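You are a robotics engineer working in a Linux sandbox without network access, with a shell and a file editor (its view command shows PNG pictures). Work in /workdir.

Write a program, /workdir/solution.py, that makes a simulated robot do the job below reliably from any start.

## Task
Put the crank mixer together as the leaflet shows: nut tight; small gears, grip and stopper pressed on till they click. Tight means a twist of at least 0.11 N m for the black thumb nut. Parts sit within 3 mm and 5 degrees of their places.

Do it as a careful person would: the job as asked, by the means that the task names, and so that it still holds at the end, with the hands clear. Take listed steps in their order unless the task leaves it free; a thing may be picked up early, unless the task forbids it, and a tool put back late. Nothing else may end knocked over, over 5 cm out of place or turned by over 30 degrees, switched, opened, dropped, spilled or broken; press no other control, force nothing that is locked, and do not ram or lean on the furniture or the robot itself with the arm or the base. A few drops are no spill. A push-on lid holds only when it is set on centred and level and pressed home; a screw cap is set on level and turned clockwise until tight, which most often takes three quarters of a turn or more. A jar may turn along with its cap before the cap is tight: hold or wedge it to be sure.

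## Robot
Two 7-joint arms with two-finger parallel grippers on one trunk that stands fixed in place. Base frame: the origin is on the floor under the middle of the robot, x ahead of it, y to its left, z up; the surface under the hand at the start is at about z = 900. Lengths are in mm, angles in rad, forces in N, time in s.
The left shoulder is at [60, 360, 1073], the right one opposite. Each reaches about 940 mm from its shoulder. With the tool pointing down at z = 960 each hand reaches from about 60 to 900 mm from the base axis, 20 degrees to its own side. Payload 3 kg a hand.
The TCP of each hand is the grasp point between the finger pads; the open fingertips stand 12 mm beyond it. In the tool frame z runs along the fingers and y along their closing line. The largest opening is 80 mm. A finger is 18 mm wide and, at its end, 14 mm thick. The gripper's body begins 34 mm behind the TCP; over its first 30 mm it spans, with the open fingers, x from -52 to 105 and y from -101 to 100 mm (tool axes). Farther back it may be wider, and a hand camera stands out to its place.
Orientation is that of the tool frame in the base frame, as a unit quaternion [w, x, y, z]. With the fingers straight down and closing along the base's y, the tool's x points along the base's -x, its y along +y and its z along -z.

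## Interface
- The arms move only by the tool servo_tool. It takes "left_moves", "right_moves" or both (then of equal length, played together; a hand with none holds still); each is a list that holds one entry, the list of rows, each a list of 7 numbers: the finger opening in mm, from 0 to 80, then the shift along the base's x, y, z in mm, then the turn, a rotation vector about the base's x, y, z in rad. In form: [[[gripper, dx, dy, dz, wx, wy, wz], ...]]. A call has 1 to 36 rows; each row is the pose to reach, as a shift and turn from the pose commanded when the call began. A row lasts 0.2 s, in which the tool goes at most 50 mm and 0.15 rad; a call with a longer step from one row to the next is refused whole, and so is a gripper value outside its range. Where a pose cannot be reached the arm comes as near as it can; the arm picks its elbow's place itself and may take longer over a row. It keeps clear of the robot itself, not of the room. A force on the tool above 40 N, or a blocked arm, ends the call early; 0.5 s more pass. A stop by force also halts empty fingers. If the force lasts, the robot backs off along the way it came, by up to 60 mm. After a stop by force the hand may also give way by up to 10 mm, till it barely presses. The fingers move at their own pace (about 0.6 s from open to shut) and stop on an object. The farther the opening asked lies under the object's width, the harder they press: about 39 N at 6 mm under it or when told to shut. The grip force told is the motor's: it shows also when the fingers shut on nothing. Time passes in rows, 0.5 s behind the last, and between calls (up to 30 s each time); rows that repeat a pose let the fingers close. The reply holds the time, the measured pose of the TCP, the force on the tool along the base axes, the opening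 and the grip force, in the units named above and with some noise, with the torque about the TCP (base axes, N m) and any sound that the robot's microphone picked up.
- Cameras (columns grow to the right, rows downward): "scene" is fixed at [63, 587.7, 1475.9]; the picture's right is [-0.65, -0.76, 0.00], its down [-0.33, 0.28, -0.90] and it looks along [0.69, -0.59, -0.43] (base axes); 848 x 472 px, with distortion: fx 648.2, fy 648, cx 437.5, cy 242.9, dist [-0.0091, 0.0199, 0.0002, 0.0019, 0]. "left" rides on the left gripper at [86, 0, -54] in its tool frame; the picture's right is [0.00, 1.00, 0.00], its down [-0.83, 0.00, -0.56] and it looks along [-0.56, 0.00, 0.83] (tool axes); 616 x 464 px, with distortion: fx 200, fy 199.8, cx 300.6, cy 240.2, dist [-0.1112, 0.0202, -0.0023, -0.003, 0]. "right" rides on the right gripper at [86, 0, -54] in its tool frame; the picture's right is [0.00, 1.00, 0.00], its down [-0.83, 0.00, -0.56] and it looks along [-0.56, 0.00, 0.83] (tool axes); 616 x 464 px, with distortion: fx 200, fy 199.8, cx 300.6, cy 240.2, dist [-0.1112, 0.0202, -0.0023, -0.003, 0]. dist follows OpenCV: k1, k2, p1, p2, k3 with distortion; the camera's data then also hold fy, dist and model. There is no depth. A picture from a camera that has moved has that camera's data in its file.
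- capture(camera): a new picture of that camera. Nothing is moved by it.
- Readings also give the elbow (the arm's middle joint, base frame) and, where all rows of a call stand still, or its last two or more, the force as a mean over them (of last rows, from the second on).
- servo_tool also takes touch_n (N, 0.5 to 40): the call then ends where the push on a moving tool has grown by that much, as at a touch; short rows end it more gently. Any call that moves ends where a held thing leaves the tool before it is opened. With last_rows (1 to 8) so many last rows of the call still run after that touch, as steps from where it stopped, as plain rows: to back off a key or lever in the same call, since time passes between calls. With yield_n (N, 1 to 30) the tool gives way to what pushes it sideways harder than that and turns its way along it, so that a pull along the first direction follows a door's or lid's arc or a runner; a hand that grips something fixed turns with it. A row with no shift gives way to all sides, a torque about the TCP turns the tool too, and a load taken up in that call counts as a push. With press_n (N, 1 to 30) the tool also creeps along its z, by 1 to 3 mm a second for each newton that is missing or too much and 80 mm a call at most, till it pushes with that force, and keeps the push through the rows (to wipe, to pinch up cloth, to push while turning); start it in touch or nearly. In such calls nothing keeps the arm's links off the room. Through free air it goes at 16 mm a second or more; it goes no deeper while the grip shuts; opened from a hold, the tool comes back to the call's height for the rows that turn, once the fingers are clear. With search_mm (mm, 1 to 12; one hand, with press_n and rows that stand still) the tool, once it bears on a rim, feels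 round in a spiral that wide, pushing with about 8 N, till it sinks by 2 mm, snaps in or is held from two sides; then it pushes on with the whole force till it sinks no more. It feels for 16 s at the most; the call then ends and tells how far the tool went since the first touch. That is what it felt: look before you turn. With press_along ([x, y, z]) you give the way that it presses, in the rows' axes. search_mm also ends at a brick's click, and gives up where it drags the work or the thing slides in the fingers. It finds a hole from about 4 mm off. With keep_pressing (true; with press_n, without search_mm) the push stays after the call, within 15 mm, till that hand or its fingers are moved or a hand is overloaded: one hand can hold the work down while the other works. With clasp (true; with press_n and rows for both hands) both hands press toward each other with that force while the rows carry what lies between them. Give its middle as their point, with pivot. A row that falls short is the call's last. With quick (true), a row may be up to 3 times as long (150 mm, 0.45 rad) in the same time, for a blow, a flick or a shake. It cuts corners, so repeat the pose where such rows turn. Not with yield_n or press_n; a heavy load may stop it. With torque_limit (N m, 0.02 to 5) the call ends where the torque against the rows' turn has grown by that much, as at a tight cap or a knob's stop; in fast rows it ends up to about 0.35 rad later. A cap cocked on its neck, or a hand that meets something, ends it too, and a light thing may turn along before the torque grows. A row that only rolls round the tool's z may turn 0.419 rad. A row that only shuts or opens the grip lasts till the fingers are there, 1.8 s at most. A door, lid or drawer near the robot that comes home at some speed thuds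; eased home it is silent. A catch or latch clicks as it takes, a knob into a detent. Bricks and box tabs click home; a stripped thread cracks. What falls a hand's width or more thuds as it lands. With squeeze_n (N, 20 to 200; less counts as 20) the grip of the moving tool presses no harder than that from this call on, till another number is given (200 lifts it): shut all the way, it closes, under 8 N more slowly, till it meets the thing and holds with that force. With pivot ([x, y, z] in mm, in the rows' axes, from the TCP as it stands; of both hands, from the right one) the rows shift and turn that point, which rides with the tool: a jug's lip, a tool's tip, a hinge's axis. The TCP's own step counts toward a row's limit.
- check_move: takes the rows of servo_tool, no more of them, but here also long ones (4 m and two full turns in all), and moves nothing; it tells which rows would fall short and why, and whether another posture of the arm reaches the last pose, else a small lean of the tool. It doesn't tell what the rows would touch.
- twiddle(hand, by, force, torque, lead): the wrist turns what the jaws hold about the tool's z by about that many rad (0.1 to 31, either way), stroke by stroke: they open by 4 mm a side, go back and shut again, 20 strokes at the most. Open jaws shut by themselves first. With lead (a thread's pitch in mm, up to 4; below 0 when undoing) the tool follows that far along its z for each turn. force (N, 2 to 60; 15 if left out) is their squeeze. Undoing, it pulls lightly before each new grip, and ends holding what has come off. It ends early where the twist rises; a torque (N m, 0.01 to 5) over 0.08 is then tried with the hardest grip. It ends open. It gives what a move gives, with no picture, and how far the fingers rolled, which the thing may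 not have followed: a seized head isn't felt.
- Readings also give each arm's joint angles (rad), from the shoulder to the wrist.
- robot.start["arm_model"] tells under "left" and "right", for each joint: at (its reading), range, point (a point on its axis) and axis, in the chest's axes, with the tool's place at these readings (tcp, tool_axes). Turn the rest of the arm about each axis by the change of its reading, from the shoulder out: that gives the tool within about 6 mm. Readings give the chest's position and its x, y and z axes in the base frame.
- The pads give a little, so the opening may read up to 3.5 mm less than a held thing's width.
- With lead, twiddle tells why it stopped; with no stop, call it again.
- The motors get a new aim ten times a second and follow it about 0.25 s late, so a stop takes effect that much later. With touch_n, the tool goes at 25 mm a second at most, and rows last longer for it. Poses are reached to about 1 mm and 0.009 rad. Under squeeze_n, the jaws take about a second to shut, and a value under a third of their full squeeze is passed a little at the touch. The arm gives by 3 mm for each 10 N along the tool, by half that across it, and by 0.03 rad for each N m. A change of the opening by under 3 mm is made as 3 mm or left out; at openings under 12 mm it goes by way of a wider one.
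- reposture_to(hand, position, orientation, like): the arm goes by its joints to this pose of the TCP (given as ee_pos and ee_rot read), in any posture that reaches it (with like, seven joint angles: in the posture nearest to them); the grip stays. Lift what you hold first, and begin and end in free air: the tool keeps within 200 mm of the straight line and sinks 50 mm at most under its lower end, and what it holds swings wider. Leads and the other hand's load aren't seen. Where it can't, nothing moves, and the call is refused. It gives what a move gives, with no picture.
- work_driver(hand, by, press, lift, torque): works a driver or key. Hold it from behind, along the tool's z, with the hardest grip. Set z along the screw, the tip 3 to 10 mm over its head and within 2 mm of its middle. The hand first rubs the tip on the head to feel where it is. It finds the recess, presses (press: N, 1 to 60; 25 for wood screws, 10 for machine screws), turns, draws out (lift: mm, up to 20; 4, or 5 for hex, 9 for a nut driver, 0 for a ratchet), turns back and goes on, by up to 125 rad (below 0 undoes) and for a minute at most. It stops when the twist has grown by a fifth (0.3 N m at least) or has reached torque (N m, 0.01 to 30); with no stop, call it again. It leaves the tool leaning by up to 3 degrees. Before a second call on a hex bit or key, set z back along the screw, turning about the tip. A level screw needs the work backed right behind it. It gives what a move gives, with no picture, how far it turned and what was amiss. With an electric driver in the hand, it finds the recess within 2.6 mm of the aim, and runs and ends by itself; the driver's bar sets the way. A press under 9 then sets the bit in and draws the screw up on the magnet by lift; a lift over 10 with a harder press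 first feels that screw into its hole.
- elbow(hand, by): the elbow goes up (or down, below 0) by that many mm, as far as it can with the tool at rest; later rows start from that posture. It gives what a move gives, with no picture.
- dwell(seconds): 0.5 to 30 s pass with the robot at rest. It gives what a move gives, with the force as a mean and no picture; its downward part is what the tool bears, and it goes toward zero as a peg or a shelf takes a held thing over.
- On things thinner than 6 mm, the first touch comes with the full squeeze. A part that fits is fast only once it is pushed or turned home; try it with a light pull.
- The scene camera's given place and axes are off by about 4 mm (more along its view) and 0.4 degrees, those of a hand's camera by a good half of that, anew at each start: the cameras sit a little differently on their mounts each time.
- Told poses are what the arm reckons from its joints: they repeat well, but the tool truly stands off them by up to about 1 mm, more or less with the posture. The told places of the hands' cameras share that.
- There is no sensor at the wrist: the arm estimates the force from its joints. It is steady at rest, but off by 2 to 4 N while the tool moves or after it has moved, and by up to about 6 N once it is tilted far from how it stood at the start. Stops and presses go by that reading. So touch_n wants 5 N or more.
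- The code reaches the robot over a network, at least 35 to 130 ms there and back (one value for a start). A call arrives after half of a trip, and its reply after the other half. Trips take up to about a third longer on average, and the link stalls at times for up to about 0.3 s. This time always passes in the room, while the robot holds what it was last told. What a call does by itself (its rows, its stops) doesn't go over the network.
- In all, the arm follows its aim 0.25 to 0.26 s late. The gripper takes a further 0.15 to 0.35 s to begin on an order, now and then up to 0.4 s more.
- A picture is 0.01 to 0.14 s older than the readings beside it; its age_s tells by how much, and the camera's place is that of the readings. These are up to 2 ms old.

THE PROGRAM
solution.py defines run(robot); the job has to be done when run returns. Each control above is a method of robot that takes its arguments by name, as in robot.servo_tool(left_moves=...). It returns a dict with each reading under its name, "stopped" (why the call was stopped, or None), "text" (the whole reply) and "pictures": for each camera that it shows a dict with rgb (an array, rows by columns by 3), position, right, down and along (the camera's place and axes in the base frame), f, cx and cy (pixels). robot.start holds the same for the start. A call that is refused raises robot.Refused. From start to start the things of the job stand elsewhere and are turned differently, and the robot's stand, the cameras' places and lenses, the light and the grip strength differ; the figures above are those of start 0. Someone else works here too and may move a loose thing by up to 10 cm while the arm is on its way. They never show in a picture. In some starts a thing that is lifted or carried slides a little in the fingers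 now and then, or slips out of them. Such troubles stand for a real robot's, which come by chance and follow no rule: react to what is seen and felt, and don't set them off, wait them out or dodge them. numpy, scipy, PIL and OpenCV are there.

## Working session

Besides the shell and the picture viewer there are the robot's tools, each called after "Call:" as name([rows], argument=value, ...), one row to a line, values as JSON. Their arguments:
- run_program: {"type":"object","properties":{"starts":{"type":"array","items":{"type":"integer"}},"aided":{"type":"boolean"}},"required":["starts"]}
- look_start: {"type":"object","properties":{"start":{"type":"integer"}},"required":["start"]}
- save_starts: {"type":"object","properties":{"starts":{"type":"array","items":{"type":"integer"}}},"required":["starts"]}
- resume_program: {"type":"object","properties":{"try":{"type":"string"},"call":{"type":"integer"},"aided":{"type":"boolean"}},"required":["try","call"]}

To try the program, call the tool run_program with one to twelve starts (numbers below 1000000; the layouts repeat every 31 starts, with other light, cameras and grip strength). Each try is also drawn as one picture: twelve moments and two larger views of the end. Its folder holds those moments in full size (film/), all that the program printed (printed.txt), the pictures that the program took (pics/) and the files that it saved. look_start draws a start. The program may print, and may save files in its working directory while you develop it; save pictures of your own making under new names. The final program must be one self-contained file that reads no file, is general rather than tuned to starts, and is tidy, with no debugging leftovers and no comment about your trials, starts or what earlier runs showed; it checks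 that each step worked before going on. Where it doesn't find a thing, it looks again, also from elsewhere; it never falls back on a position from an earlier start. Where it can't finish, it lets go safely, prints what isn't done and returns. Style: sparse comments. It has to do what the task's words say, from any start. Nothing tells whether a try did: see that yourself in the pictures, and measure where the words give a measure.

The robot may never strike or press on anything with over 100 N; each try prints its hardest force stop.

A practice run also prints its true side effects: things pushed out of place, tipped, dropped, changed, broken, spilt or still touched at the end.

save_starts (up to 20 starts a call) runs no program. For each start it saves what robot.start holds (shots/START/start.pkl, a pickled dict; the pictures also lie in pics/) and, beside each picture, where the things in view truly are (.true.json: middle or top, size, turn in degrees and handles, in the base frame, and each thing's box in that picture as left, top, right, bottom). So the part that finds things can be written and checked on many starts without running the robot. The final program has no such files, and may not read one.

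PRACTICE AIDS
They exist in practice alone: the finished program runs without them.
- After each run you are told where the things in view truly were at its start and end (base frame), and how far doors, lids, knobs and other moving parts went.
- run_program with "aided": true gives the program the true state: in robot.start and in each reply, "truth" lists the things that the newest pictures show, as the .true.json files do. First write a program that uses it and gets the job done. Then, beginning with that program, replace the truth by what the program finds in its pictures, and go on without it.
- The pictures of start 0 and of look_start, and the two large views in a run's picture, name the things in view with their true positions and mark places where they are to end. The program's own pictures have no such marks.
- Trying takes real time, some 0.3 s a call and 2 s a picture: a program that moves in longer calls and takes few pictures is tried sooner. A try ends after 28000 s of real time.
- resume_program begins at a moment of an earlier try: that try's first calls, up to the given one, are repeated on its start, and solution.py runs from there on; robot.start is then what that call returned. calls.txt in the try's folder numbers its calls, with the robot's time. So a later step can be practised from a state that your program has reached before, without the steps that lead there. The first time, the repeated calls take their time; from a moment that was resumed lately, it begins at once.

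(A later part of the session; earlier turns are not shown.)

```bash
cd /workdir && cat src/b_vision.py
```

```text
# ---------------------------------------------------------------- vision

WOOD = np.array([0.22, -0.32, 5.05])  # log red/green, log blue/green, log brightness


class View:
    """A hand camera's picture, with the hand as it stood."""

    def __init__(self, picture, mount, tool, width):
        self.focal = np.array([picture['f'], picture.get('fy', picture['f'])])
        self.centre = np.array([picture['cx'], picture['cy']]) - 0.5
        self.dist = np.array(picture.get('dist', np.zeros(5)), float)
        self.rgb = picture['rgb'].astype(np.float32)
        self.tool = tool
        self.hand = [(PALM, tool)] + [(FINGER, tool @ upright(0, s * width / 2, 0, (1 - s) * QUARTER)) for s in (1, -1)]
        self.remount(mount)
        smooth = cv2.GaussianBlur(self.rgb, (0, 0), 0.7)
        mixed = smooth @ np.float32([[0.25, 0.8, 0.3], [0.4, -0.8, 0.3], [0.15, 0, -0.6]])
        level = cv2.GaussianBlur(smooth.max(2), (0, 0), 2.5)[..., None] + 50
        gx, gy = (cv2.Scharr(mixed, -1, *d, scale=1 / 32) / level for d in ((1, 0), (0, 1)))
        self.tensor = np.dstack([(gx * gx).sum(2), (gx * gy).sum(2), (gy * gy).sum(2)])
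        self.grain = max(0.008, 2.2 * np.sqrt(np.median(self.tensor[..., 0] + self.tensor[..., 2])))
        grid = lattice(np.arange(0, smooth.shape[1], 5), np.arange(0, 5 * smooth.shape[0] // 6, 5))
        grid = grid[(abs(self.hit(grid, COUNTER + 50)[:, :2] - (700, 0)) < (200, 430)).all(1)]
        self.paints = paints(smooth, grid)

    def remount(self, mount):
        self.camera = self.tool @ mount
        self.eye = self.camera.p

    def distort(self, q):
        k1, k2, p1, p2, k3 = self.dist
        x, y = q[..., 0], q[..., 1]
        r2 = x * x + y * y
        k = 1 + r2 * (k1 + r2 * (k2 + r2 * k3))
        return np.stack([x * k + 2 * p1 * x * y + p2 * (r2 + 2 * x * x), y * k + p1 * (r2 + 2 * y * y) + 2 * p2 * x * y], -1)

    def pixel(self, points):
        q = (points - self.eye) @ self.camera.R
        q = q[..., :2] / np.maximum(q[..., 2:], 1e-3)
        return np.where(norm(q)[..., None] < 2.0, self.distort(np.clip(q, -2, 2)) * self.focal + self.centre, -99)

    def hit(self, pixels, z):
        aim = q = (np.asarray(pixels, float) - self.centre) / self.focal
        for _ in range(20):
            q = q + aim - self.distort(q)
        way = np.concatenate([q, np.ones_like(q[..., :1])], -1) @ self.camera.R.T
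        return self.eye + way * ((z - self.eye[2]) / np.minimum(way[..., 2], -1e-3))[..., None]

    def inside(self, pixels, margin=4):
        return ((pixels > margin) & (pixels < np.array(self.rgb.shape[1::-1]) - margin - 1)).all(-1)

    def shows(self, points, others=()):
        free = self.inside(self.pixel(points))
        for shape, pose in [*self.hand, *others]:
            free[free] = ~shape.hides(pose, points[free], self.eye)
        return free

    def cover(self, things, but=None):
        """The pixels that these shapes cover, but for their solids of one paint."""
        image = np.zeros(self.rgb.shape[:2], np.uint8)
        for shape, pose in things:
            for solid in shape.solids:
                pixels = self.pixel(pose(solid.corners))
                pixels = pixels[pixels[:, 0] != -99]
                if solid.paint != but and len(pixels) > 2:
                    cv2.fillConvexPoly(image, cv2.convexHull(np.int32(8 * pixels)), 1, shift=3)
        return image

    def contrast(self, pixels, normals):
        """Strength of the picture's edges across and along the given normals."""
        t = sample(self.tensor, pixels)
        x, y = normals[..., 0], normals[..., 1]
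        across = np.maximum(t[..., 0] * x * x + 2 * t[..., 1] * x * y + t[..., 2] * y * y, 0)
        return np.sqrt(across), np.sqrt(np.maximum(t[..., 0] + t[..., 2] - across, 0))

    def agreement(self, pixels, normals):
        across, along = self.contrast(pixels, normals)
        return (across - along) / (across + along + self.grain)


def paints(rgb, work):
    """Masks of the colours, judged against the wood among the work area's pixels so that the light doesn't matter."""
    log = np.log(rgb + 10)
    tones = np.dstack([log[..., 0] - log[..., 1], log[..., 2] - log[..., 1], log.max(2)])
    wood = tones[work[:, 1], work[:, 0]]
    wood = np.vstack([WOOD, wood[(abs(wood - WOOD) < (0.15, 0.16, 0.7)).all(1)]])
    a, b, light = np.moveaxis(tones - np.median(wood, 0), 2, 0)
    hue = b + 1.5 * a  # glare doesn't change it for wood
    masks = {'wood': (abs(a) < 0.1) & (abs(b) < 0.13) & (light > -0.5),
             'red': (hue > 0.2) & (a > 0.05), 'yellow': (hue < -0.12) & (a > -0.28) & (b < 0.12), 'teal': a < -0.3,
             'white': (abs(a + 0.17) < 0.14) & (b > 0.15) & (light > -0.6),
             'black': (abs(a + 0.12) < 0.2) & (b > 0.05) & (light < -0.7)}
    return {name: mask.astype(np.float32) for name, mask in masks.items()}


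def told_camera(picture):
    u, _, vt = np.linalg.svd(np.array([picture['right'], picture['down'], picture['along']], float).T)
    return Pose(picture['position'], u @ vt)


def sample(image, pixels):
    flat = pixels.reshape(-1, 2).astype(np.float32)
    rows = np.pad(flat, ((0, -len(flat) % 1024 or 1024), (0, 0))).reshape(-1, 1024, 2)
    values = cv2.remap(image, rows, None, cv2.INTER_LINEAR).reshape(-1, *image.shape[2:])
    return values[:len(flat)].reshape(pixels.shape[:-1] + image.shape[2:])


def edges_in(view, shape, pose, others=()):
    """The shape's visible edges: points in its own frame, and their normals in the picture."""
    points, ways = shape.outline(pose.inv()(view.eye))
    free = view.shows(pose(points), others)
    points, ways = points[free], ways[free]
    step = view.pixel(pose(points + 0.1 * ways)) - view.pixel(pose(points))
    return points, step[:, ::-1] * [1, -1] / (norm(step)[:, None] + 1e-9)


def quality(shape, pose, views, others=()):
    scores = [np.zeros(8)]
    for view in views:
        points, normals = edges_in(view, shape, pose, others)
        scores.append(view.agreement(view.pixel(pose(points)), normals))
    return float(np.concatenate(scores).mean())


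def scan(shape, poses, shifts, views, others=()):
    """The pose, among the given ones moved by each of the shifts, whose edges agree best with the pictures."""
    best = (-1, poses[0])
    for pose in poses:
        total, count = np.zeros(len(shifts)), 8
        for view in views:
            points, normals = edges_in(view, shape, pose, others)
            some = slice(None, None, len(points) // 160 + 1)
            total += view.agreement(view.pixel(pose(points[some]) + shifts[:, None]), normals[some]).sum(1)
            count += len(points[some])
        if total.max() / count > best[0]:
            best = (total.max() / count, pose.moved(shifts[total.argmax()]))
    return best[1]


def refine(shape, pose, views, spread, others=(), frame=None, blurs=(2.0, 1.3, 0.9, 0.9)):
    """Draws the shape's edges onto the pictures' edges. spread: how far it may shift and turn along the frame's axes."""
    frame = frame or Pose(pose.p)
    spread, start, state = np.array(spread, float), pose, np.zeros(6)
    offsets = around(6, 0.5)

    def placed(s):
        change = s * spread
        return frame @ Pose(change[:3], turn(change[3:])) @ frame.inv() @ start

    for blur in blurs:
        pose, slopes, profiles = placed(state), [], []
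        for view in views:
            points, normals = edges_in(view, shape, pose, others)
            pixels = view.pixel(pose(points))
            slopes.append(np.stack([((view.pixel(placed(state + d)(points)) - pixels) * normals).sum(1) / 0.01
                                    for d in np.eye(6) * 0.01], 1))
            across, along = view.contrast(pixels[:, None] + offsets[:, None] * normals[:, None], normals[:, None])
            strength = np.maximum(across - 0.5 * along, 0) ** 2
            profiles.append(strength / (strength.max(1, keepdims=True) + view.grain ** 2))
        slopes, profiles, step = np.vstack(slopes), np.vstack(profiles), np.zeros(6)
        for _ in range(12):
            pull = profiles * np.exp(-0.5 * ((offsets - (slopes @ step)[:, None]) / blur) ** 2)
            weight = pull.sum(1) / (pull.sum(1) + 1.5 * blur)
            aim = pull @ offsets / (pull.sum(1) + 1e-9)
            step = np.linalg.solve(slopes.T * weight @ slopes + np.eye(6), slopes.T @ (weight * aim) - state)
        state = state + step
    return placed(state)


def calibrate(views):
    """Where the camera really sits on its mount, from pictures that show the open fingers."""
    pose, camera, views = views[0].tool, views[0].camera, [copy.copy(view) for view in views]
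    for view in views:
        view.camera, view.eye, view.hand = camera, camera.p, []
    for reach, step in ((1.0, 1.0), (0.2, 0.3)):
        shifts = lattice(around(5 * reach, step), around(5 * reach, step), around(10 * reach, 1.5 * step))
        pose = scan(JAWS, [pose], shifts @ camera.R.T, views)
    pose = refine(JAWS, pose, views, (1.3, 1.3, 3, 0.004, 0.004, 0.004), frame=camera)
    return pose.inv() @ camera


class Board:
    """The wooden board: its height is where both cameras agree on its outline."""

    def __init__(self, views):
        ground = lattice(np.arange(400, 1000, 4), np.arange(-560, 560, 4)).reshape(150, -1, 2)

        def wood(z):
            points = np.dstack([ground, np.full(ground.shape[:2], z)])
            return [sample(v.paints['wood'], v.pixel(points)) > 0.5 for v in views]

        def overlap(z):
            masks = wood(z)
            return np.all(masks, 0).sum() / (np.any(masks, 0).sum() + 1)

        self.top = float(max(np.arange(COUNTER, COUNTER + 130, 3), key=overlap))
        mask = cv2.morphologyEx(np.any(wood(self.top), 0).astype(np.uint8), cv2.MORPH_OPEN, np.ones((7, 7)))
        count, labels, stats, _ = cv2.connectedComponentsWithStats(mask)
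        if count < 2 or stats[1:, 4].max() < 5000:
            raise Trouble('the board is not in sight')
        inside = ground[labels == 1 + stats[1:, 4].argmax()]
        self.low, self.high = np.percentile(inside, [0.3, 99.7], axis=0)
        self.middle = (self.low + self.high) / 2
        self.clutter = ground[~np.all(wood(self.top), 0) & self.holds(ground, 15)]

    def holds(self, xy, margin=0):
        return np.all((xy[..., :2] > self.low + margin) & (xy[..., :2] < self.high - margin), -1)

    def spots(self, step, margin):
        xy = lattice(*(np.arange(a + margin, b - margin, step) for a, b in zip(self.low, self.high)))
        return np.c_[xy, np.full(len(xy), self.top)]


def stencil(view, shape, pose):
    """The shape's coloured pixels and a band round the whole shape."""
    whole = view.cover([(shape, pose)])
    inner = whole * (1 - view.cover([(shape, pose)], shape.paint))
    size = 2 * int(2 + np.sqrt(inner.sum()) / 14) + 1
    return inner, cv2.dilate(inner, cv2.getStructuringElement(cv2.MORPH_ELLIPSE, (size, size))) * (1 - whole)


def likeness(view, shape, pose, others=()):
    """The share of the shape's colour where it would show, less the share right beside it."""
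    free = 1 - view.cover([*view.hand, *others])
    inner, band = (mask * free for mask in stencil(view, shape, pose))
    paint = view.paints[shape.paint]
    return (paint * inner).sum() / (inner.sum() + 10) - (paint * band).sum() / (band.sum() + 10)


def evidence(view, shape, pose, others=()):
    return likeness(view, shape, pose, others) + quality(shape, pose, [view], others)


def slide(view, shape, pose, paint, reach):
    """Moves the shape, level, to where its outline best holds the painted pixels. Gives the match and the pose."""
    inner, band = stencil(view, shape, pose)
    if inner.sum() < 15:
        return -1, pose
    x, y, w, h = cv2.boundingRect(inner + band)
    pattern = np.float32(inner / inner.sum() - band / band.sum())[y:y + h, x:x + w]
    reach = int(reach * max(w, h)) + 2
    match = cv2.matchTemplate(np.pad(paint, reach)[y:y + h + 2 * reach, x:x + w + 2 * reach], pattern, cv2.TM_CCORR)
    _, score, _, at = cv2.minMaxLoc(match)
    middle = pose(shape.middle)
    return score, pose.moved(view.hit(view.pixel(middle) + at - reach, middle[2]) - middle)


def settle(shape, pose, views, others=(), reach=2.5, swing=0.1):
    """The exact place of a shape that rests about at this pose."""
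    free = shape.period or pose.lies
    axis, radius = (Pose(pose(shape.middle)), shape.span) if pose.lies else (Pose(pose.p), shape.radius)
    turns = around(swing, min(0.15, 2.0 / radius)) if free else [0]
    shifts = lattice(around(reach, max(0.7, reach / 5)), around(reach, max(0.7, reach / 5)), [0])
    pose = scan(shape, [axis @ upright(0, 0, 0, a) @ axis.inv() @ pose for a in turns], shifts, views, others)
    return refine(shape, pose, views, (2, 2, 0.02, 1e-4, 1e-4, 0.06 if free else 1e-4), others)


def find_painted(shape, view, board, z, others=(), tipped=STANDING):
    """Places where the shape may rest at this height, the likeliest first."""
    rest = shape.resting(tipped)
    height = z + rest(shape.middle)[2]
    turns = HEADINGS if rest.lies else np.arange(0, shape.period, 0.1) if shape.period and not shape.disc else [0]
    paint = view.paints[shape.paint] * (1 - view.cover([*view.hand, *others]))
    rows, columns = np.nonzero(paint)
    paint[rows, columns] = board.holds(view.hit(np.c_[columns, rows], height), -10)
    _, _, stats, centres = cv2.connectedComponentsWithStats(paint.astype(np.uint8))
    found = []
    for area, centre in zip(stats[1:, 4], centres[1:]):
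        poses = [upright(*view.hit(centre, height)[:2], z, a) @ rest for a in turns]
        if area < 0.15 * stencil(view, shape, poses[0])[0].sum():
            continue
        pose = max((slide(view, shape, pose, paint, 0.5) for pose in poses), key=lambda match: match[0])[1]
        score, pose = slide(view, shape, pose, paint, 0.1)
        if score > 0.35 and all(norm(pose.p - other.p) > shape.radius for other in found):
            found.append(settle(shape, pose, [view], others, swing=max(0.15, shape.disc * shape.period / 2)))
    return sorted(found, key=lambda pose: -likeness(view, shape, pose, others))


def find_beaters(views, board, others, lying):
    """Beaters have no colour of their own: they are where every view shows clutter along a line."""
    spots = board.spots(5 if lying else 2.5, 15)
    spots = spots[np.all([norm(spots - pose.p) > shape.radius + 10 for shape, pose in others], 0)]
    rests = [upright(0, 0, 0, a) @ BEATER.resting(lying) for a in (HEADINGS if lying else [0])]
    glass = [(GLASS, pose) for shape, pose in others if shape is JAR]
    totals = np.zeros((len(rests), len(spots)))
    for view in views:
        busy = np.sqrt(view.tensor[..., 0] + view.tensor[..., 2])
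        busy = cv2.GaussianBlur(busy / (busy + 2 * view.grain), (0, 0), 1)
        free = 1 - cv2.dilate(view.cover([*view.hand, *others, *glass]), np.ones((5, 5)))
        for total, rest in zip(totals, rests):
            points = spots[:, None] + rest(np.arange(3, 80, 8 if lying else 4)[:, None] * UP)
            behind = view.eye + (points - view.eye) * (view.eye[2] - board.top) / (view.eye[2] - points[..., 2:])
            pixels = view.pixel(points)
            shown = (sample(np.float32(free), pixels) > 0.9) & board.holds(behind, 10)
            total += (np.log(sample(busy, pixels) / 0.35 + 0.1) * shown).sum(1)
    found = []
    for _ in range(4):
        i, j = np.unravel_index(totals.argmax(), totals.shape)
        totals[:, norm(spots - spots[j]) < 35] = -np.inf
        seeds = [upright(*spots[j], a) @ rests[i] for a in (0, np.pi)[:1 + lying]]
        found += [settle(BEATER, seed, views, others, *((18, 0.2) if lying else (6, QUARTER / 2))) for seed in seeds]
    return found
```

```bash
cd /workdir && cat src/c_motion.py
```

```text
# ---------------------------------------------------------------- motion

TIP = 12.0
GIVE = 0.65  # mm that the arm yields for each newton


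def tool_at(stance):
    """A stance is the TCP's x, y and z, the hand's heading and its tilt about the closing line."""
    return Pose(stance[:3], turn(UP * stance[3]) @ turn((0, -stance[4], 0)) @ np.diag([-1.0, 1.0, -1.0]))


def raised(stance, by):
    return stance + (0, 0, by, 0, 0)


def tip_depth(tilt):
    return TIP * np.cos(tilt) + 9 * abs(np.sin(tilt))


def fingertips(point, heading, tilt=0.0):
    """The stance over a point in which the fingers reach down to it."""
    return np.r_[point + tip_depth(tilt) * UP, heading, tilt]


def carrying(held, foot, heading):
    """The stance in which a part, held so in the tool's frame, stands upright with its foot at this point."""
    stance = np.array([0, 0, 0, heading, np.arctan2(-held.R[0, 2], -held.R[2, 2])])
    stance[:3] = foot - tool_at(stance)(held.p)
    return stance


def clearance(stance, opening, cloud):
    points = tool_at(stance).inv()(cloud[cloud[:, 2] > stance[2] - 30])
    points = points[(abs(points[:, :2]) < 125).all(1)]
    folded = np.c_[points[:, 0], abs(points[:, 1]) - opening / 2, points[:, 2]]
    return min([s.distance(points[points[:, 2] < -18]).min(initial=99) for s in (*BODY.solids, WRIST)] +
               [s.distance(folded[(abs(folded) < (26, 45, 40)).all(1)]).min(initial=99) for s in FINGER.solids])


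class Arm:
    REACH = 710.0

    def __init__(self, robot, name):
        self.robot, self.name, self.side = robot, name, 1 if name == 'left' else -1
        model = robot.start['arm_model'][name]
        self.shoulder = robot.start['chest position'] + np.dot(model['point'][0], robot.start['chest axes'])
        self.roll_range = np.sort(self.side * np.array(model['range'][6])) + (0.25, -0.25)
        self.bias, self.opening, self.holding, self.clicked = 0.0, 80.0, False, False
        self.read(robot.start)
        self.aim, self.trust = self.tool, 1
        picture = robot.start['pictures'][name]
        self.mount = self.tool.inv() @ told_camera(picture)
        self.first_view = View(picture, self.mount, self.tool, self.width)

    def read(self, reply):
        position, rotation, force, moment, joints, self.width = (reply[f'{self.name}_{key}'] for key in (
            'ee_pos', 'ee_rot', 'wrist_force', 'moment', 'joint angles', 'gripper_width'))
        self.tool = Pose(position + self.bias * UP, Rotation.from_quat(np.roll(rotation, -1)).as_matrix())
        self.push, self.twist, self.wrist_roll = force[2], moment[2], self.side * joints[6]
        self.clicked |= 'snap' in reply['text']

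    def look(self):
        return View(self.robot.capture(camera=self.name)['pictures'][self.name], self.mount, self.tool, self.width)

    def calibrate(self, views):
        self.mount = calibrate([self.first_view, *views])
        for view in (self.first_view, *views):
            view.remount(self.mount)

    def bearing(self, point):
        return np.arctan2(point[1] - self.shoulder[1], point[0] - self.shoulder[0])

    @property
    def stance(self):
        R, near = self.aim.R, self.bearing(self.aim.p) + self.wrist_roll
        return np.r_[self.aim.p, near + wrap(np.arctan2(-R[0, 1], R[1, 1]) - near), np.arctan2(-R[2, 0], -R[2, 2])]

    def stretch(self, stance):
        """Distance from the shoulder to the wrist."""
        axis = tool_at(stance).R[:, 2]
        way = stance[:3] - 207 * axis - self.shoulder
        return np.hypot(norm(way - (way @ axis) * axis) - 88, way @ axis)

    def unwound(self, stance):
        """The stance with its heading within the wrist's range, None if there is none."""
        low, high = self.bearing(stance) + self.roll_range
        heading = low + (stance[3] - low) % (2 * np.pi)
        return np.r_[stance[:3], heading, stance[4]] if heading <= high else None

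    def drawn_in(self, stance):
        stance = np.array(stance, float)
        inward = (self.shoulder - stance[:3])[:2]
        for _ in range(250):
            if self.stretch(stance) <= self.REACH + 2:
                break
            stance[:2] += inward / norm(inward)
        return stance

    def send(self, rows, **options):
        """Plays rows of shift and turn; says whether the call was cut short."""
        moves = [[[float(self.opening), *map(float, row)] for row in rows]]
        reply = self.robot.servo_tool(**{f'{self.name}_moves': moves}, **options)
        self.read(reply)

        # Rows count from the commanded pose, which is not told: it is tracked as a running mean of the readings.
        aim = Pose(self.aim.p + rows[-1][:3], turn(rows[-1][3:]) @ self.aim.R)
        if 'press_n' in options:
            self.aim, self.trust = self.tool.moved(-GIVE * self.push * UP), 0
        elif reply['stopped'] or norm(aim.p - self.tool.p) > 2.5:
            self.aim, self.trust = self.tool, 0
        elif np.any(rows) and 'touch_n' not in options:
            self.trust = min(self.trust + 1, 6)
            self.aim = Pose(aim.p + (self.tool.p - aim.p) / self.trust,
                            turn(rotvec(self.tool.R @ aim.R.T) / self.trust) @ aim.R)
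        else:
            self.aim = aim

        if self.holding and self.width < 2:
            self.holding = False
            raise Trouble('it slipped out of the fingers')
        return reply['stopped']

    def go(self, *goals, **options):
        """Straight from goal to goal. With touch_n it goes slowly and says whether it touched something."""
        path, here = [], self.stance
        for goal in goals:
            way = goal - here
            steps = (4, 4, 2.8) if 'touch_n' in options else (33, 33, 25 if way[2] > 0 else 14)
            n = int(max(norm(way[:3] / steps), norm(way[3:]) / 0.13)) + 1
            path += [tool_at(self.drawn_in(here + way * (i + 1) / n)) for i in range(n)]
            here = goal
        for i in range(0, len(path), 22):
            stopped = self.send([np.r_[t.p - self.aim.p, rotvec(t.R @ self.aim.R.T)] for t in path[i:i + 22]], **options)
            if stopped and 'touch_n' not in options:
                raise Trouble(f'the arm was {stopped}')
            if stopped:
                return True
        return False

    def jaws(self, opening, **options):
        self.opening, self.holding = opening, False
        self.send([np.zeros(6)], **options)

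    def shut_on(self, width):
        self.jaws(0)
        if abs(self.width - width) > min(3.5, width / 2):
            self.jaws(min(79, max(width, self.width) + 15))
            raise Lost('the fingers did not close on it')

    def roll(self, by, **options):
        n = int(abs(by) / 0.41) + 1
        self.send([np.r_[np.zeros(5), by * (i + 1) / n] for i in range(n)], **options)

    def mean_twist(self, **options):
        """The torque against turning clockwise. A single reading is too rough, so this is the mean over many steps."""
        twists = []
        for _ in range(16):
            self.roll(-0.028, **options)
            twists.append(self.twist)
        return np.mean(twists[2:])

    def press(self, force, way=np.zeros(3), **options):
        """Bears down with this force, and slides that way meanwhile."""
        n = int(min(norm(way) / 6, 29)) + 1
        rows = [np.r_[way * np.clip((i - 3) / n, 0, 1), 0, 0, 0] for i in range(n + 5)]
        self.send(rows, press_n=force, press_along=[0, 0, -1], **options)

    def ease(self):
        """Takes the push off, so that the hand doesn't jump when it lets go."""
        if self.push > 5:
            self.go(raised(self.stance, GIVE * (self.push - 2)))
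```

```bash
cd /workdir && sed -n 1,420p src/d_job.py
```

```text
# ---------------------------------------------------------------- the job

TILTS = (0.0, 0.15, 0.3, -0.15, -0.3, -0.5, -0.7)
LEAN_OVER = -0.72  # the steepest tilt in which the fingers still reach the board
THREAD, LEAD, TIGHT = 7.5, 1.25, 0.11
SPAN = 738  # how far from its shoulder a hand works over the mixer
LID_PLAY = np.radians(6)  # how far the beaters let the lid turn on the jar


class Part:
    """seat: its foot in the finished mixer. entry, release: heights of its foot just before it meets its pin or hole,
    and where it is let go. grip: the TCP's height over its foot. width: what the jaws then read.
    flank: for a part that can topple, the point and the width by which it is taken when it lies."""

    def __init__(self, shape, seat, entry, release, grip, width, across=False, clicks=False, flank=None):
        self.shape, self.seat, self.entry, self.release = shape, Pose(seat), entry, release
        self.grip, self.width, self.across, self.clicks, self.flank = grip, width, across, clicks, flank
        self.pose = self.held = self.reference = self.taken = None
        self.fitted = self.done = self.upset = False

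    @property
    def attitudes(self):
        if not (self.upset and self.flank):
            return {STANDING}
        return {STANDING, LYING} if self.shape is BEATER else {STANDING, LYING, INVERTED}

    @property
    def gripped(self):
        return self.flank[1] if self.pose.lies else self.width

    @property
    def opening(self):
        return min(79.0, self.gripped + 20)


def leaflet():
    return [*(Part(BEATER, (0, y, 9), 43, 9, 78.5, 10.8, flank=((-16, 0, 32), 34)) for y in (-PIN_Y, PIN_Y)),
            Part(LID, (0, 0, 85), 114, 85, 40, 7.2),
            *(Part(PINION, (0, y, 97.5), 114, 104.2, 18, 15, clicks=True) for y in (-PIN_Y, PIN_Y)),
            Part(WHEEL, (0, 0, 97), 145, 97, 30.5, 13),
            Part(COVER, (0, 0, 97), 145, 97, 15, 57.4, across=True),
            Part(CRANK, (0, 0, 114), 145, 114.5, 14, 23, across=True),
            Part(NUT, (0, 0, 127.5), 145, 127.5 + THREAD, 16, 21),
            Part(GRIP, (0, -THROW, 122), 145, 123.7, 29, 20.7, clicks=True, flank=((0, 0, 24), 20.7)),
            Part(STOPPER, (FILLER_X, 0, 90), 104, 91, 23, 19.7, clicks=True, flank=((0, 0, 18), 19.7))]


class Job:
    def __init__(self, robot):
        self.robot = robot
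        self.arms = [Arm(robot, 'left'), Arm(robot, 'right')]
        self.parts = leaflet()
        self.lid, self.cover, self.crank, self.nut, self.grip = (
            next(part for part in self.parts if part.shape is shape) for shape in (LID, COVER, CRANK, NUT, GRIP))
        self.board = self.active = self.load = None
        self.base = None  # the jar's foot, turned as the lid once that is on
        self.lid_turn = self.crank_turn = 0.0  # of the lid on the jar, and of the crank on the lid
        self.unscrewed = 0.0
        self.pegs = []
        self.unsure = False

    # ------------------------------------------------------------ what stands where

    def seat(self, part):
        swung = self.crank_turn if part in (self.crank, self.grip) else 0.0
        return self.base @ upright(0, 0, 0, swung) @ part.seat

    def things(self, *without):
        found = [(JAR, self.base)] if self.base and JAR not in without else []
        for part in self.parts:
            pose = self.seat(part) if part.fitted else self.active.tool @ part.held if part.held else part.pose
            if pose and part not in without:
                found.append((part.shape, pose))
        return found

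    def mixer(self):
        """The shape by which the mixer is best seen, its pose, and the things that may hide it."""
        fitted = [part for part in self.parts if part.fitted]
        if not self.lid.fitted:
            return JARS[len(fitted)], self.base, self.things(JAR, *fitted)
        fixed = [part for part in fitted if part.done and part.shape in (PINION, WHEEL, COVER, STOPPER)]
        shape = LID.joined([(part.shape, part.seat.p - self.lid.seat.p) for part in fixed])
        return shape, self.seat(self.lid), self.things(self.lid, *fixed)

    def obstacles(self, *without):
        things = self.things(self.load, *without) + [(PEG, peg) for peg in self.pegs]
        things += [(GLASS, self.base)] if self.base and JAR not in without else []
        return np.vstack([np.zeros((0, 3))] + [pose(shape.cloud) for shape, pose in things])

    def apart(self, shape, pose, others):
        return all(norm((pose(shape.middle) - place(other.middle))[:2]) > 0.7 * (shape.girth + other.girth)
                   for other, place in others)

    # ------------------------------------------------------------ looking

    def prepare(self):
        for arm in self.arms:
            arm.calibrate([])
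        self.board = Board([arm.first_view for arm in self.arms])
        self.level_arms()
        views = []
        for arm in self.arms[::-1]:
            mine = self.overview(arm, 0)
            arm.calibrate(mine)
            views += mine
        self.survey(views)

    def level_arms(self):
        """Both hands touch the board till they agree on its height; from then on they reckon it alike."""
        felt = [np.inf, np.inf]
        for _ in range(6):
            higher = int(np.argmax(felt))
            felt[higher] = self.feel_board(self.arms[higher])
            if max(felt) < min(felt) + 3:
                self.board.top = felt[0]
                self.arms[1].bias, self.arms[1].trust = felt[0] - felt[1], 0
                return
        raise Trouble('the board is not felt where it is seen')

    def feel_board(self, arm):
        """The height of a bare spot near a front corner."""
        board = self.board
        spots = board.spots(10, 30)
        corner = np.array([board.low[0], board.middle[1] + arm.side * (board.high[1] - board.middle[1])])
        room = np.array([norm(board.clutter - spot[:2]).min(initial=50) for spot in spots])
        spot = spots[np.argmin(norm(spots[:, :2] - corner) - 10 * room)]
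        board.clutter = np.vstack([board.clutter, spot[:2]])
        stance = np.r_[spot + TIP * UP, 0, 0]
        self.use(arm)
        arm.opening = 0
        arm.go(raised(stance, 130), raised(stance, 62))
        felt = arm.tool.p[2] - TIP if arm.go(raised(stance, -15), touch_n=6) else np.inf
        trace(f'felt {felt:.1f}', arm)  # DEV
        arm.go(raised(stance, 130))
        return felt

    def overview(self, arm, round_):
        vantages = ([(-45, 280, 0), (-45, 90, 0)], [(0, 250, -0.9), (-20, 40, 0.9)], [(-110, 330, 0.5), (-110, 140, -0.4)])
        self.use(arm)
        arm.opening = 80
        views = []
        for dx, dy, heading in vantages[round_]:
            x, y = self.board.middle + (dx, arm.side * dy)
            self.travel(arm, np.array([x, y, self.board.top + 205, arm.side * heading, 0]))
            views.append(arm.look())
        return views

    def survey(self, views=()):
        """Finds the mixer and the loose parts, looking from further places while something is missing."""
        views = list(views)
        for round_ in range(3):
            if round_ or not views:
                views += [view for arm in self.arms for view in self.overview(arm, round_)]
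            missing = self.take_stock(views)
            if not missing:
                return
        raise Trouble('not found: ' + ', '.join(missing))

    def take_stock(self, views):
        loose = [part for part in self.parts if not part.fitted]
        for part in loose:
            part.pose = None
        found = self.search(self.mixer()[0], views, self.board.top + self.lid.fitted * self.lid.seat.p[2], [], {STANDING})
        if not found:
            return ['mixer jar']
        self.rebase(found[0])
        for shape in (LID, COVER, CRANK, WHEEL, GRIP, PINION, NUT, STOPPER, BEATER):
            wanted = [part for part in loose if part.shape is shape]
            if wanted:
                attitudes = set.union(*(part.attitudes for part in wanted))
                found = self.search(shape, views, self.board.top, self.things(), attitudes)
                found = sorted(found[:len(wanted)], key=lambda pose: (pose.lies, norm(pose.p - self.base.p)))
                for part, pose in zip(wanted, found):
                    part.pose = pose
        if not self.pegs and all(part.pose for part in loose):
            self.pegs = [part.pose for part in loose if part.shape is BEATER]
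        for part in loose:
            part.upset |= not part.pose
        return [part.shape.name for part in loose if not part.pose]

    def search(self, shape, views, z, others, attitudes):
        """The two likeliest places of a shape, by how well they suit several pictures."""
        rated = []
        for tipped in attitudes:
            if shape is BEATER:
                rated += [(quality(shape, pose, views, others) - (0.16 if pose.lies else 0.09), [], pose)
                          for pose in find_beaters(views, self.board, others, tipped == LYING)]
                continue
            for pose in (pose for view in views for pose in find_painted(shape, view, self.board, z, others, tipped)[:3]):
                near = sorted(views, key=lambda view: norm(view.eye - pose.p))[:3]
                scores = sorted(likeness(view, shape, pose, others) for view in near)
                rated.append((np.mean(scores[1:]) - 0.45, near[:2], pose))
        chosen = []
        for score, near, pose in sorted(rated, key=lambda rating: -rating[0]):
            if score > 0 and len(chosen) < 2 and self.apart(shape, pose, others + [(shape, p) for p in chosen]):
                chosen.append(settle(shape, pose, near, others, swing=max(0.1, shape.disc * shape.period / 2)) if near else pose)
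        return chosen

    def rebase(self, pose):
        """Takes the jar's or the fitted lid's pose as the mixer's."""
        before = self.base or Pose()
        turned = wrap(pose.yaw - before.yaw, self.mixer()[0].period)
        self.base = upright(*pose.p[:2], self.board.top, before.yaw + turned)
        if self.lid.fitted and norm(self.base.p - before.p) < 15:
            self.lid_turn = np.clip(self.lid_turn + turned, -LID_PLAY, LID_PLAY)

    def track_mixer(self, view):
        """Updates the mixer's pose from a close picture; gives how far it was off."""
        before, (shape, pose, others) = self.base, self.mixer()
        near = scan(shape, [pose], lattice(around(24, 1.2), around(24, 1.2), [0]), [view], others)
        pose = settle(shape, near, [view], others, swing=0.7 if self.lid.fitted else 0.15)
        note('track', shape, pose, view, others)  # DEV
        if quality(shape, pose, [view], others) < 0.22:
            others = self.things(JAR, *[part for part in self.parts if part.fitted])
            found = find_painted(shape, view, self.board, pose.p[2], others)
            pose = max([pose, *found], key=lambda pose: quality(shape, pose, [view], others))
            note('track again', shape, pose, view, others)  # DEV
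            if quality(shape, pose, [view], others) < 0.17 or norm((pose.p - before.p)[:2]) > 130:
                raise Lost('the mixer is not where it was')
        self.rebase(pose)
        return norm(self.base.p - before.p)

    def check_jar(self, view, reach):
        """For pictures that show only a part of the jar: makes sure that this is still in its place."""
        others = self.things(JAR)
        if len(edges_in(view, JAR, self.base, others)[0]) > 60:
            pose = scan(JAR, [self.base], lattice(around(reach, 0.7), around(reach, 0.7), [0]), [view], others)
            note('check', JAR, pose, view, others)  # DEV
            if quality(JAR, pose, [view], others) < 0.14:
                raise Lost('the mixer is not where it was')

    def track_crank(self, view):
        """Updates where the crank's pin stands; gives the heading of the crank as a whole."""
        shape = CRANK_WITH_GRIP if self.grip.fitted else CRANK
        others = self.things(self.crank, self.grip if self.grip.fitted else None)
        pose = settle(shape, self.seat(self.crank), [view], others, reach=0.8, swing=0.7)
        note('crank', shape, pose, view, others)  # DEV
        if quality(shape, pose, [view], others) < 0.12:
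            raise Trouble('the crank is not seen on the mixer')
        pin = self.base.inv()(pose((0, -THROW, 0)))
        self.crank_turn = np.arctan2(pin[0], -pin[1])
        return pose.yaw

    def track_part(self, part, view):
        """Updates a loose part's pose from a close picture; gives how far it was off."""
        shape, before, others = part.shape, part.pose, self.things(part)
        if shape is BEATER:
            pose = settle(shape, before, [view], others, reach=4, swing=0.2 if before.lies else QUARTER / 2)
            seen = quality(shape, pose, [view], others) > 0.1
        else:
            found = [settle(shape, before, [view], others, reach=4)]
            if part.upset or evidence(view, shape, found[0], others) < 1:
                for tipped in part.attitudes:
                    found += find_painted(shape, view, self.board, self.board.top, others, tipped)
            scores = [evidence(view, shape, pose, others) * self.apart(shape, pose, others) for pose in found]
            pose, seen = found[np.argmax(scores)], max(scores) > 0.7
        if not seen:
            raise Lost('it is not where it was')
        part.pose, ends = pose, [(0, 0, 0), shape.height * UP]
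        note('part', shape, part.pose, view, others)  # DEV
        return norm(pose(ends) - before(ends)).max()

    def seen_in_hand(self, part, view, held, loose):
        """The held part's pose in the tool's frame, and how well it fits. loose: it may have slid a good way."""
        shape, tool = part.shape, view.tool
        pads = tool.moved(tool.R @ (0, 0, 4))
        pose = tool @ held
        if loose:
            spins = around(0.12, 0.04) if shape.period else [0]
            poses = [pads @ Pose(R=turn((0, pitch, spin))) @ pads.inv() @ pose
                     for pitch in around(0.36, 1.5 / shape.span) for spin in spins]
            pose = scan(shape, poses, lattice(around(3, 1), [0], np.arange(-6, 9)) @ tool.R.T, [view])
        spin = 0.02 if shape.period else 1e-4
        pose = refine(shape, pose, [view], (1, 0.3, 1, 1e-4, 0.05, spin) if loose else (1, 0.3, 0.02, 1e-4, 1e-4, spin),
                      frame=pads)
        return tool.inv() @ pose, quality(shape, pose, [view])

    def keep_hold(self, part, view):
        """Keeps how the part looks in the fingers. If it didn't stand level, the picture alone tells how it is held."""
        looked, fit = self.seen_in_hand(part, view, part.held, False)
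        if fit < 0.22 or fit < 0.4 and part.shape.span > 30:
            askew, askew_fit = self.seen_in_hand(part, view, part.held, True)
            if askew_fit > fit + 0.12:
                part.held, looked, fit = askew, askew, askew_fit
        part.reference = (part.held, looked, fit)

    def track_hold(self, part, view):
        """Follows the part if it slides in the fingers, by comparing with how it looked when it was gripped."""
        held, looked, fit = part.reference
        steady, steady_fit = self.seen_in_hand(part, view, looked, False)
        steady_fit -= 0.08 * max(0, norm(steady.p - looked.p) - 1)
        slid, slid_fit = self.seen_in_hand(part, view, looked, True) if steady_fit < 0.72 * fit else (steady, 0)
        has_slid = slid_fit > steady_fit + 0.08
        part.held = (slid if has_slid else steady) @ looked.inv() @ held
        note_hold(part, view, fit, steady_fit, slid_fit, steady, slid, has_slid)  # DEV
        return has_slid

    # ------------------------------------------------------------ planning

    def rated(self, arm, stances, opening, cloud, least, rise, heading, reluctance=0.1):
        """Those of the stances that the arm can take and leave upward, with their costs, cheapest first."""
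        found = []
        for stance in stances:
            stance = arm.unwound(stance)
            if stance is None or max(arm.stretch(stance), arm.stretch(raised(stance, rise))) > arm.REACH:
                continue
            body = tool_at(stance)(BODY.cloud)
            floor = np.where(body[:, 0] < self.board.low[0] - 8, COUNTER + 10, self.board.top + 2)
            room = min(clearance(stance, opening, cloud), (body[:, 2] - floor).min())
            overhang = body[:, 0].max() - self.board.high[0]
            if room >= least and overhang < 75:
                found.append((15 / min(room + 3, 15) + 4 * abs(stance[4]) + reluctance * abs(stance[3] - heading) +
                              max(0, overhang - 30) / 10 + max(0, arm.stretch(stance) - 690) / 20, stance))
        return sorted(found, key=lambda option: option[0])

    def best_stance(self, stances, opening, cloud, least, way=np.zeros(3)):
        """The arm and the stance in which to take hold of something and move it that way."""
        options = [(cost + 2 * (arm is not self.active), arm, stance) for arm in self.arms
                   for cost, stance in self.rated(arm, stances, opening, cloud, least, 12, arm.stance[3])]
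        for _, arm, stance in sorted(options, key=lambda option: option[0]):
            if self.rated(arm, [stance + np.r_[way, 0, 0]], opening, cloud, least, 12, 0):
                return arm, stance
        raise Trouble('no hand can get at it')

    def grasps(self, arm, part, pose, tilts, cloud):
        point = pose((0, 0, part.grip - TIP))
        headings = pose.yaw + np.array([QUARTER, -QUARTER]) if part.across else HEADINGS
        if pose.tipped:
            point = np.maximum(pose(part.flank[0]) - 9 * UP, (-np.inf, -np.inf, self.board.top + 1.3))
            headings = pose.yaw + np.array([0, np.pi]) if pose.lies else HEADINGS
        stances = [fingertips(point, heading, tilt) for heading in headings for tilt in tilts]
        return self.rated(arm, stances, part.opening, cloud, 2.5, 35 if part.shape is BEATER else 10, arm.stance[3])

    def placings(self, arm, part, held, goal, cloud, rise, heading, least=0.8):
        """Ways to hold the part upright at the goal, turned as the goal where that shows."""
        if part.shape.period:
            facing = (tool_at(carrying(held, goal.p, 0)) @ held).yaw
            headings = goal.yaw - facing + np.arange(0, 2 * np.pi - 0.1, part.shape.period)
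        else:
            headings = heading + HEADINGS
        stances = [carrying(held, goal.p, h) for h in headings]
        return self.rated(arm, stances, part.gripped + 10, cloud, least, rise, heading, 3 if part.shape is BEATER else 1.5)

    def fittings(self, arm, part, held, cloud, heading, least=0.8):
        goal = self.seat(part).moved((part.release - part.seat.p[2]) * UP)
        return self.placings(arm, part, held, goal, cloud, self.clear_height(part) - part.release, heading, least)

    def clear_height(self, part):
        """The height over the board at which the part's foot passes over the mixer as it now is."""
        tops = [other.seat.p[2] + other.shape.height for other in self.parts if other.fitted]
        return max(part.entry, max(tops + [GLASS.height]) + 7)

    def plan(self, part, pose):
        """The arm and the grasp with which a part standing at this pose can be fitted, or None."""
        if pose.tipped:
            return None
        before, part.pose = part.pose, pose
        cloud, best = self.obstacles(), (np.inf, None)
        part.pose = before
        for arm in self.arms:
            for cost, stance in self.grasps(arm, part, pose, TILTS[:1] if part.shape in (NUT, PINION) else TILTS, cloud):
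                cost += 0.5 * (arm is not self.active)
                if cost > best[0] - 1:
                    break
                for more, _ in self.fittings(arm, part, tool_at(stance).inv() @ pose, cloud, stance[3])[:1]:
                    best = min(best, (cost + more, (arm, stance)), key=lambda option: option[0])
        return best[1]

    def open_spots(self, part):
        """Places with room for the part to stand, the nearest first. Standing it up is easiest at the front edge."""
        spots = self.board.spots(14, part.shape.radius + 12)
        for shape, pose in self.things(part) + [(PEG, peg) for peg in self.pegs]:
            gap = shape.radius + part.shape.radius + (30 if shape is JAR else 9)
            spots = spots[off_path(spots, pose.p, pose(shape.height * UP)) > gap]
        seat = self.seat(part).p
        handy = np.array([any(norm((np.array([spot, seat]) - arm.shoulder)[:, :2]).max() < SPAN + 8 for arm in self.arms)
                          for spot in spots])
        cost = norm(spots - part.pose.p) + 300 * ~handy + 3 * bool(part.pose.tipped) * spots[:, 0]
        return [upright(*spot, part.pose.yaw) for spot in spots[np.argsort(cost)][:90]]

    def free_stance(self, arm, part, held):
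        """A stance for standing the part on an open spot from where it can be fitted, or None."""
        cloud = self.obstacles(part)
        for pose in self.open_spots(part):
            options = self.placings(arm, part, held, pose, cloud, 12, arm.stance[3])
            if options and self.plan(part, pose):
                return options[0][1]
        return None

    # ------------------------------------------------------------ moving

    def use(self, arm):
        if self.active not in (None, arm):
            self.park(self.active)
        self.active = arm

    def park(self, arm):
        self.travel(arm, np.array([480, 330 * arm.side, COUNTER + 300, -0.3 * arm.side, 0]))

    def travel(self, arm, goal, descend=True):
        """Up, across over everything in between, and down to the goal."""
        start, cloud = arm.stance, self.obstacles()
        carried = [BODY.corners, FINGER.corners] + ([self.load.held(self.load.shape.corners)] if self.load else [])
        hang = max(stance[2] - tool_at(stance)(np.vstack(carried))[:, 2].min() for stance in (start, goal))
        level = cloud[off_path(cloud, start, goal) < 135, 2].max(initial=self.board.top + 40) + 9 + hang
        up, over = (raised(stance, max(0, level - stance[2])) for stance in (start, goal))
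        arm.go(up, over, goal) if descend else arm.go(up, over)

    def close_on(self, arm, stance, width):
        """Lowers the open fingers round something and shuts them."""
        if arm.go(stance, touch_n=10) and arm.tool.p[2] > stance[2] + 2:
            raise Lost('the fingers met something on their way down')
        arm.shut_on(width)

    def let_go(self, arm, opening, rise=30):
        arm.ease()
        arm.jaws(opening)
        if self.load:
```

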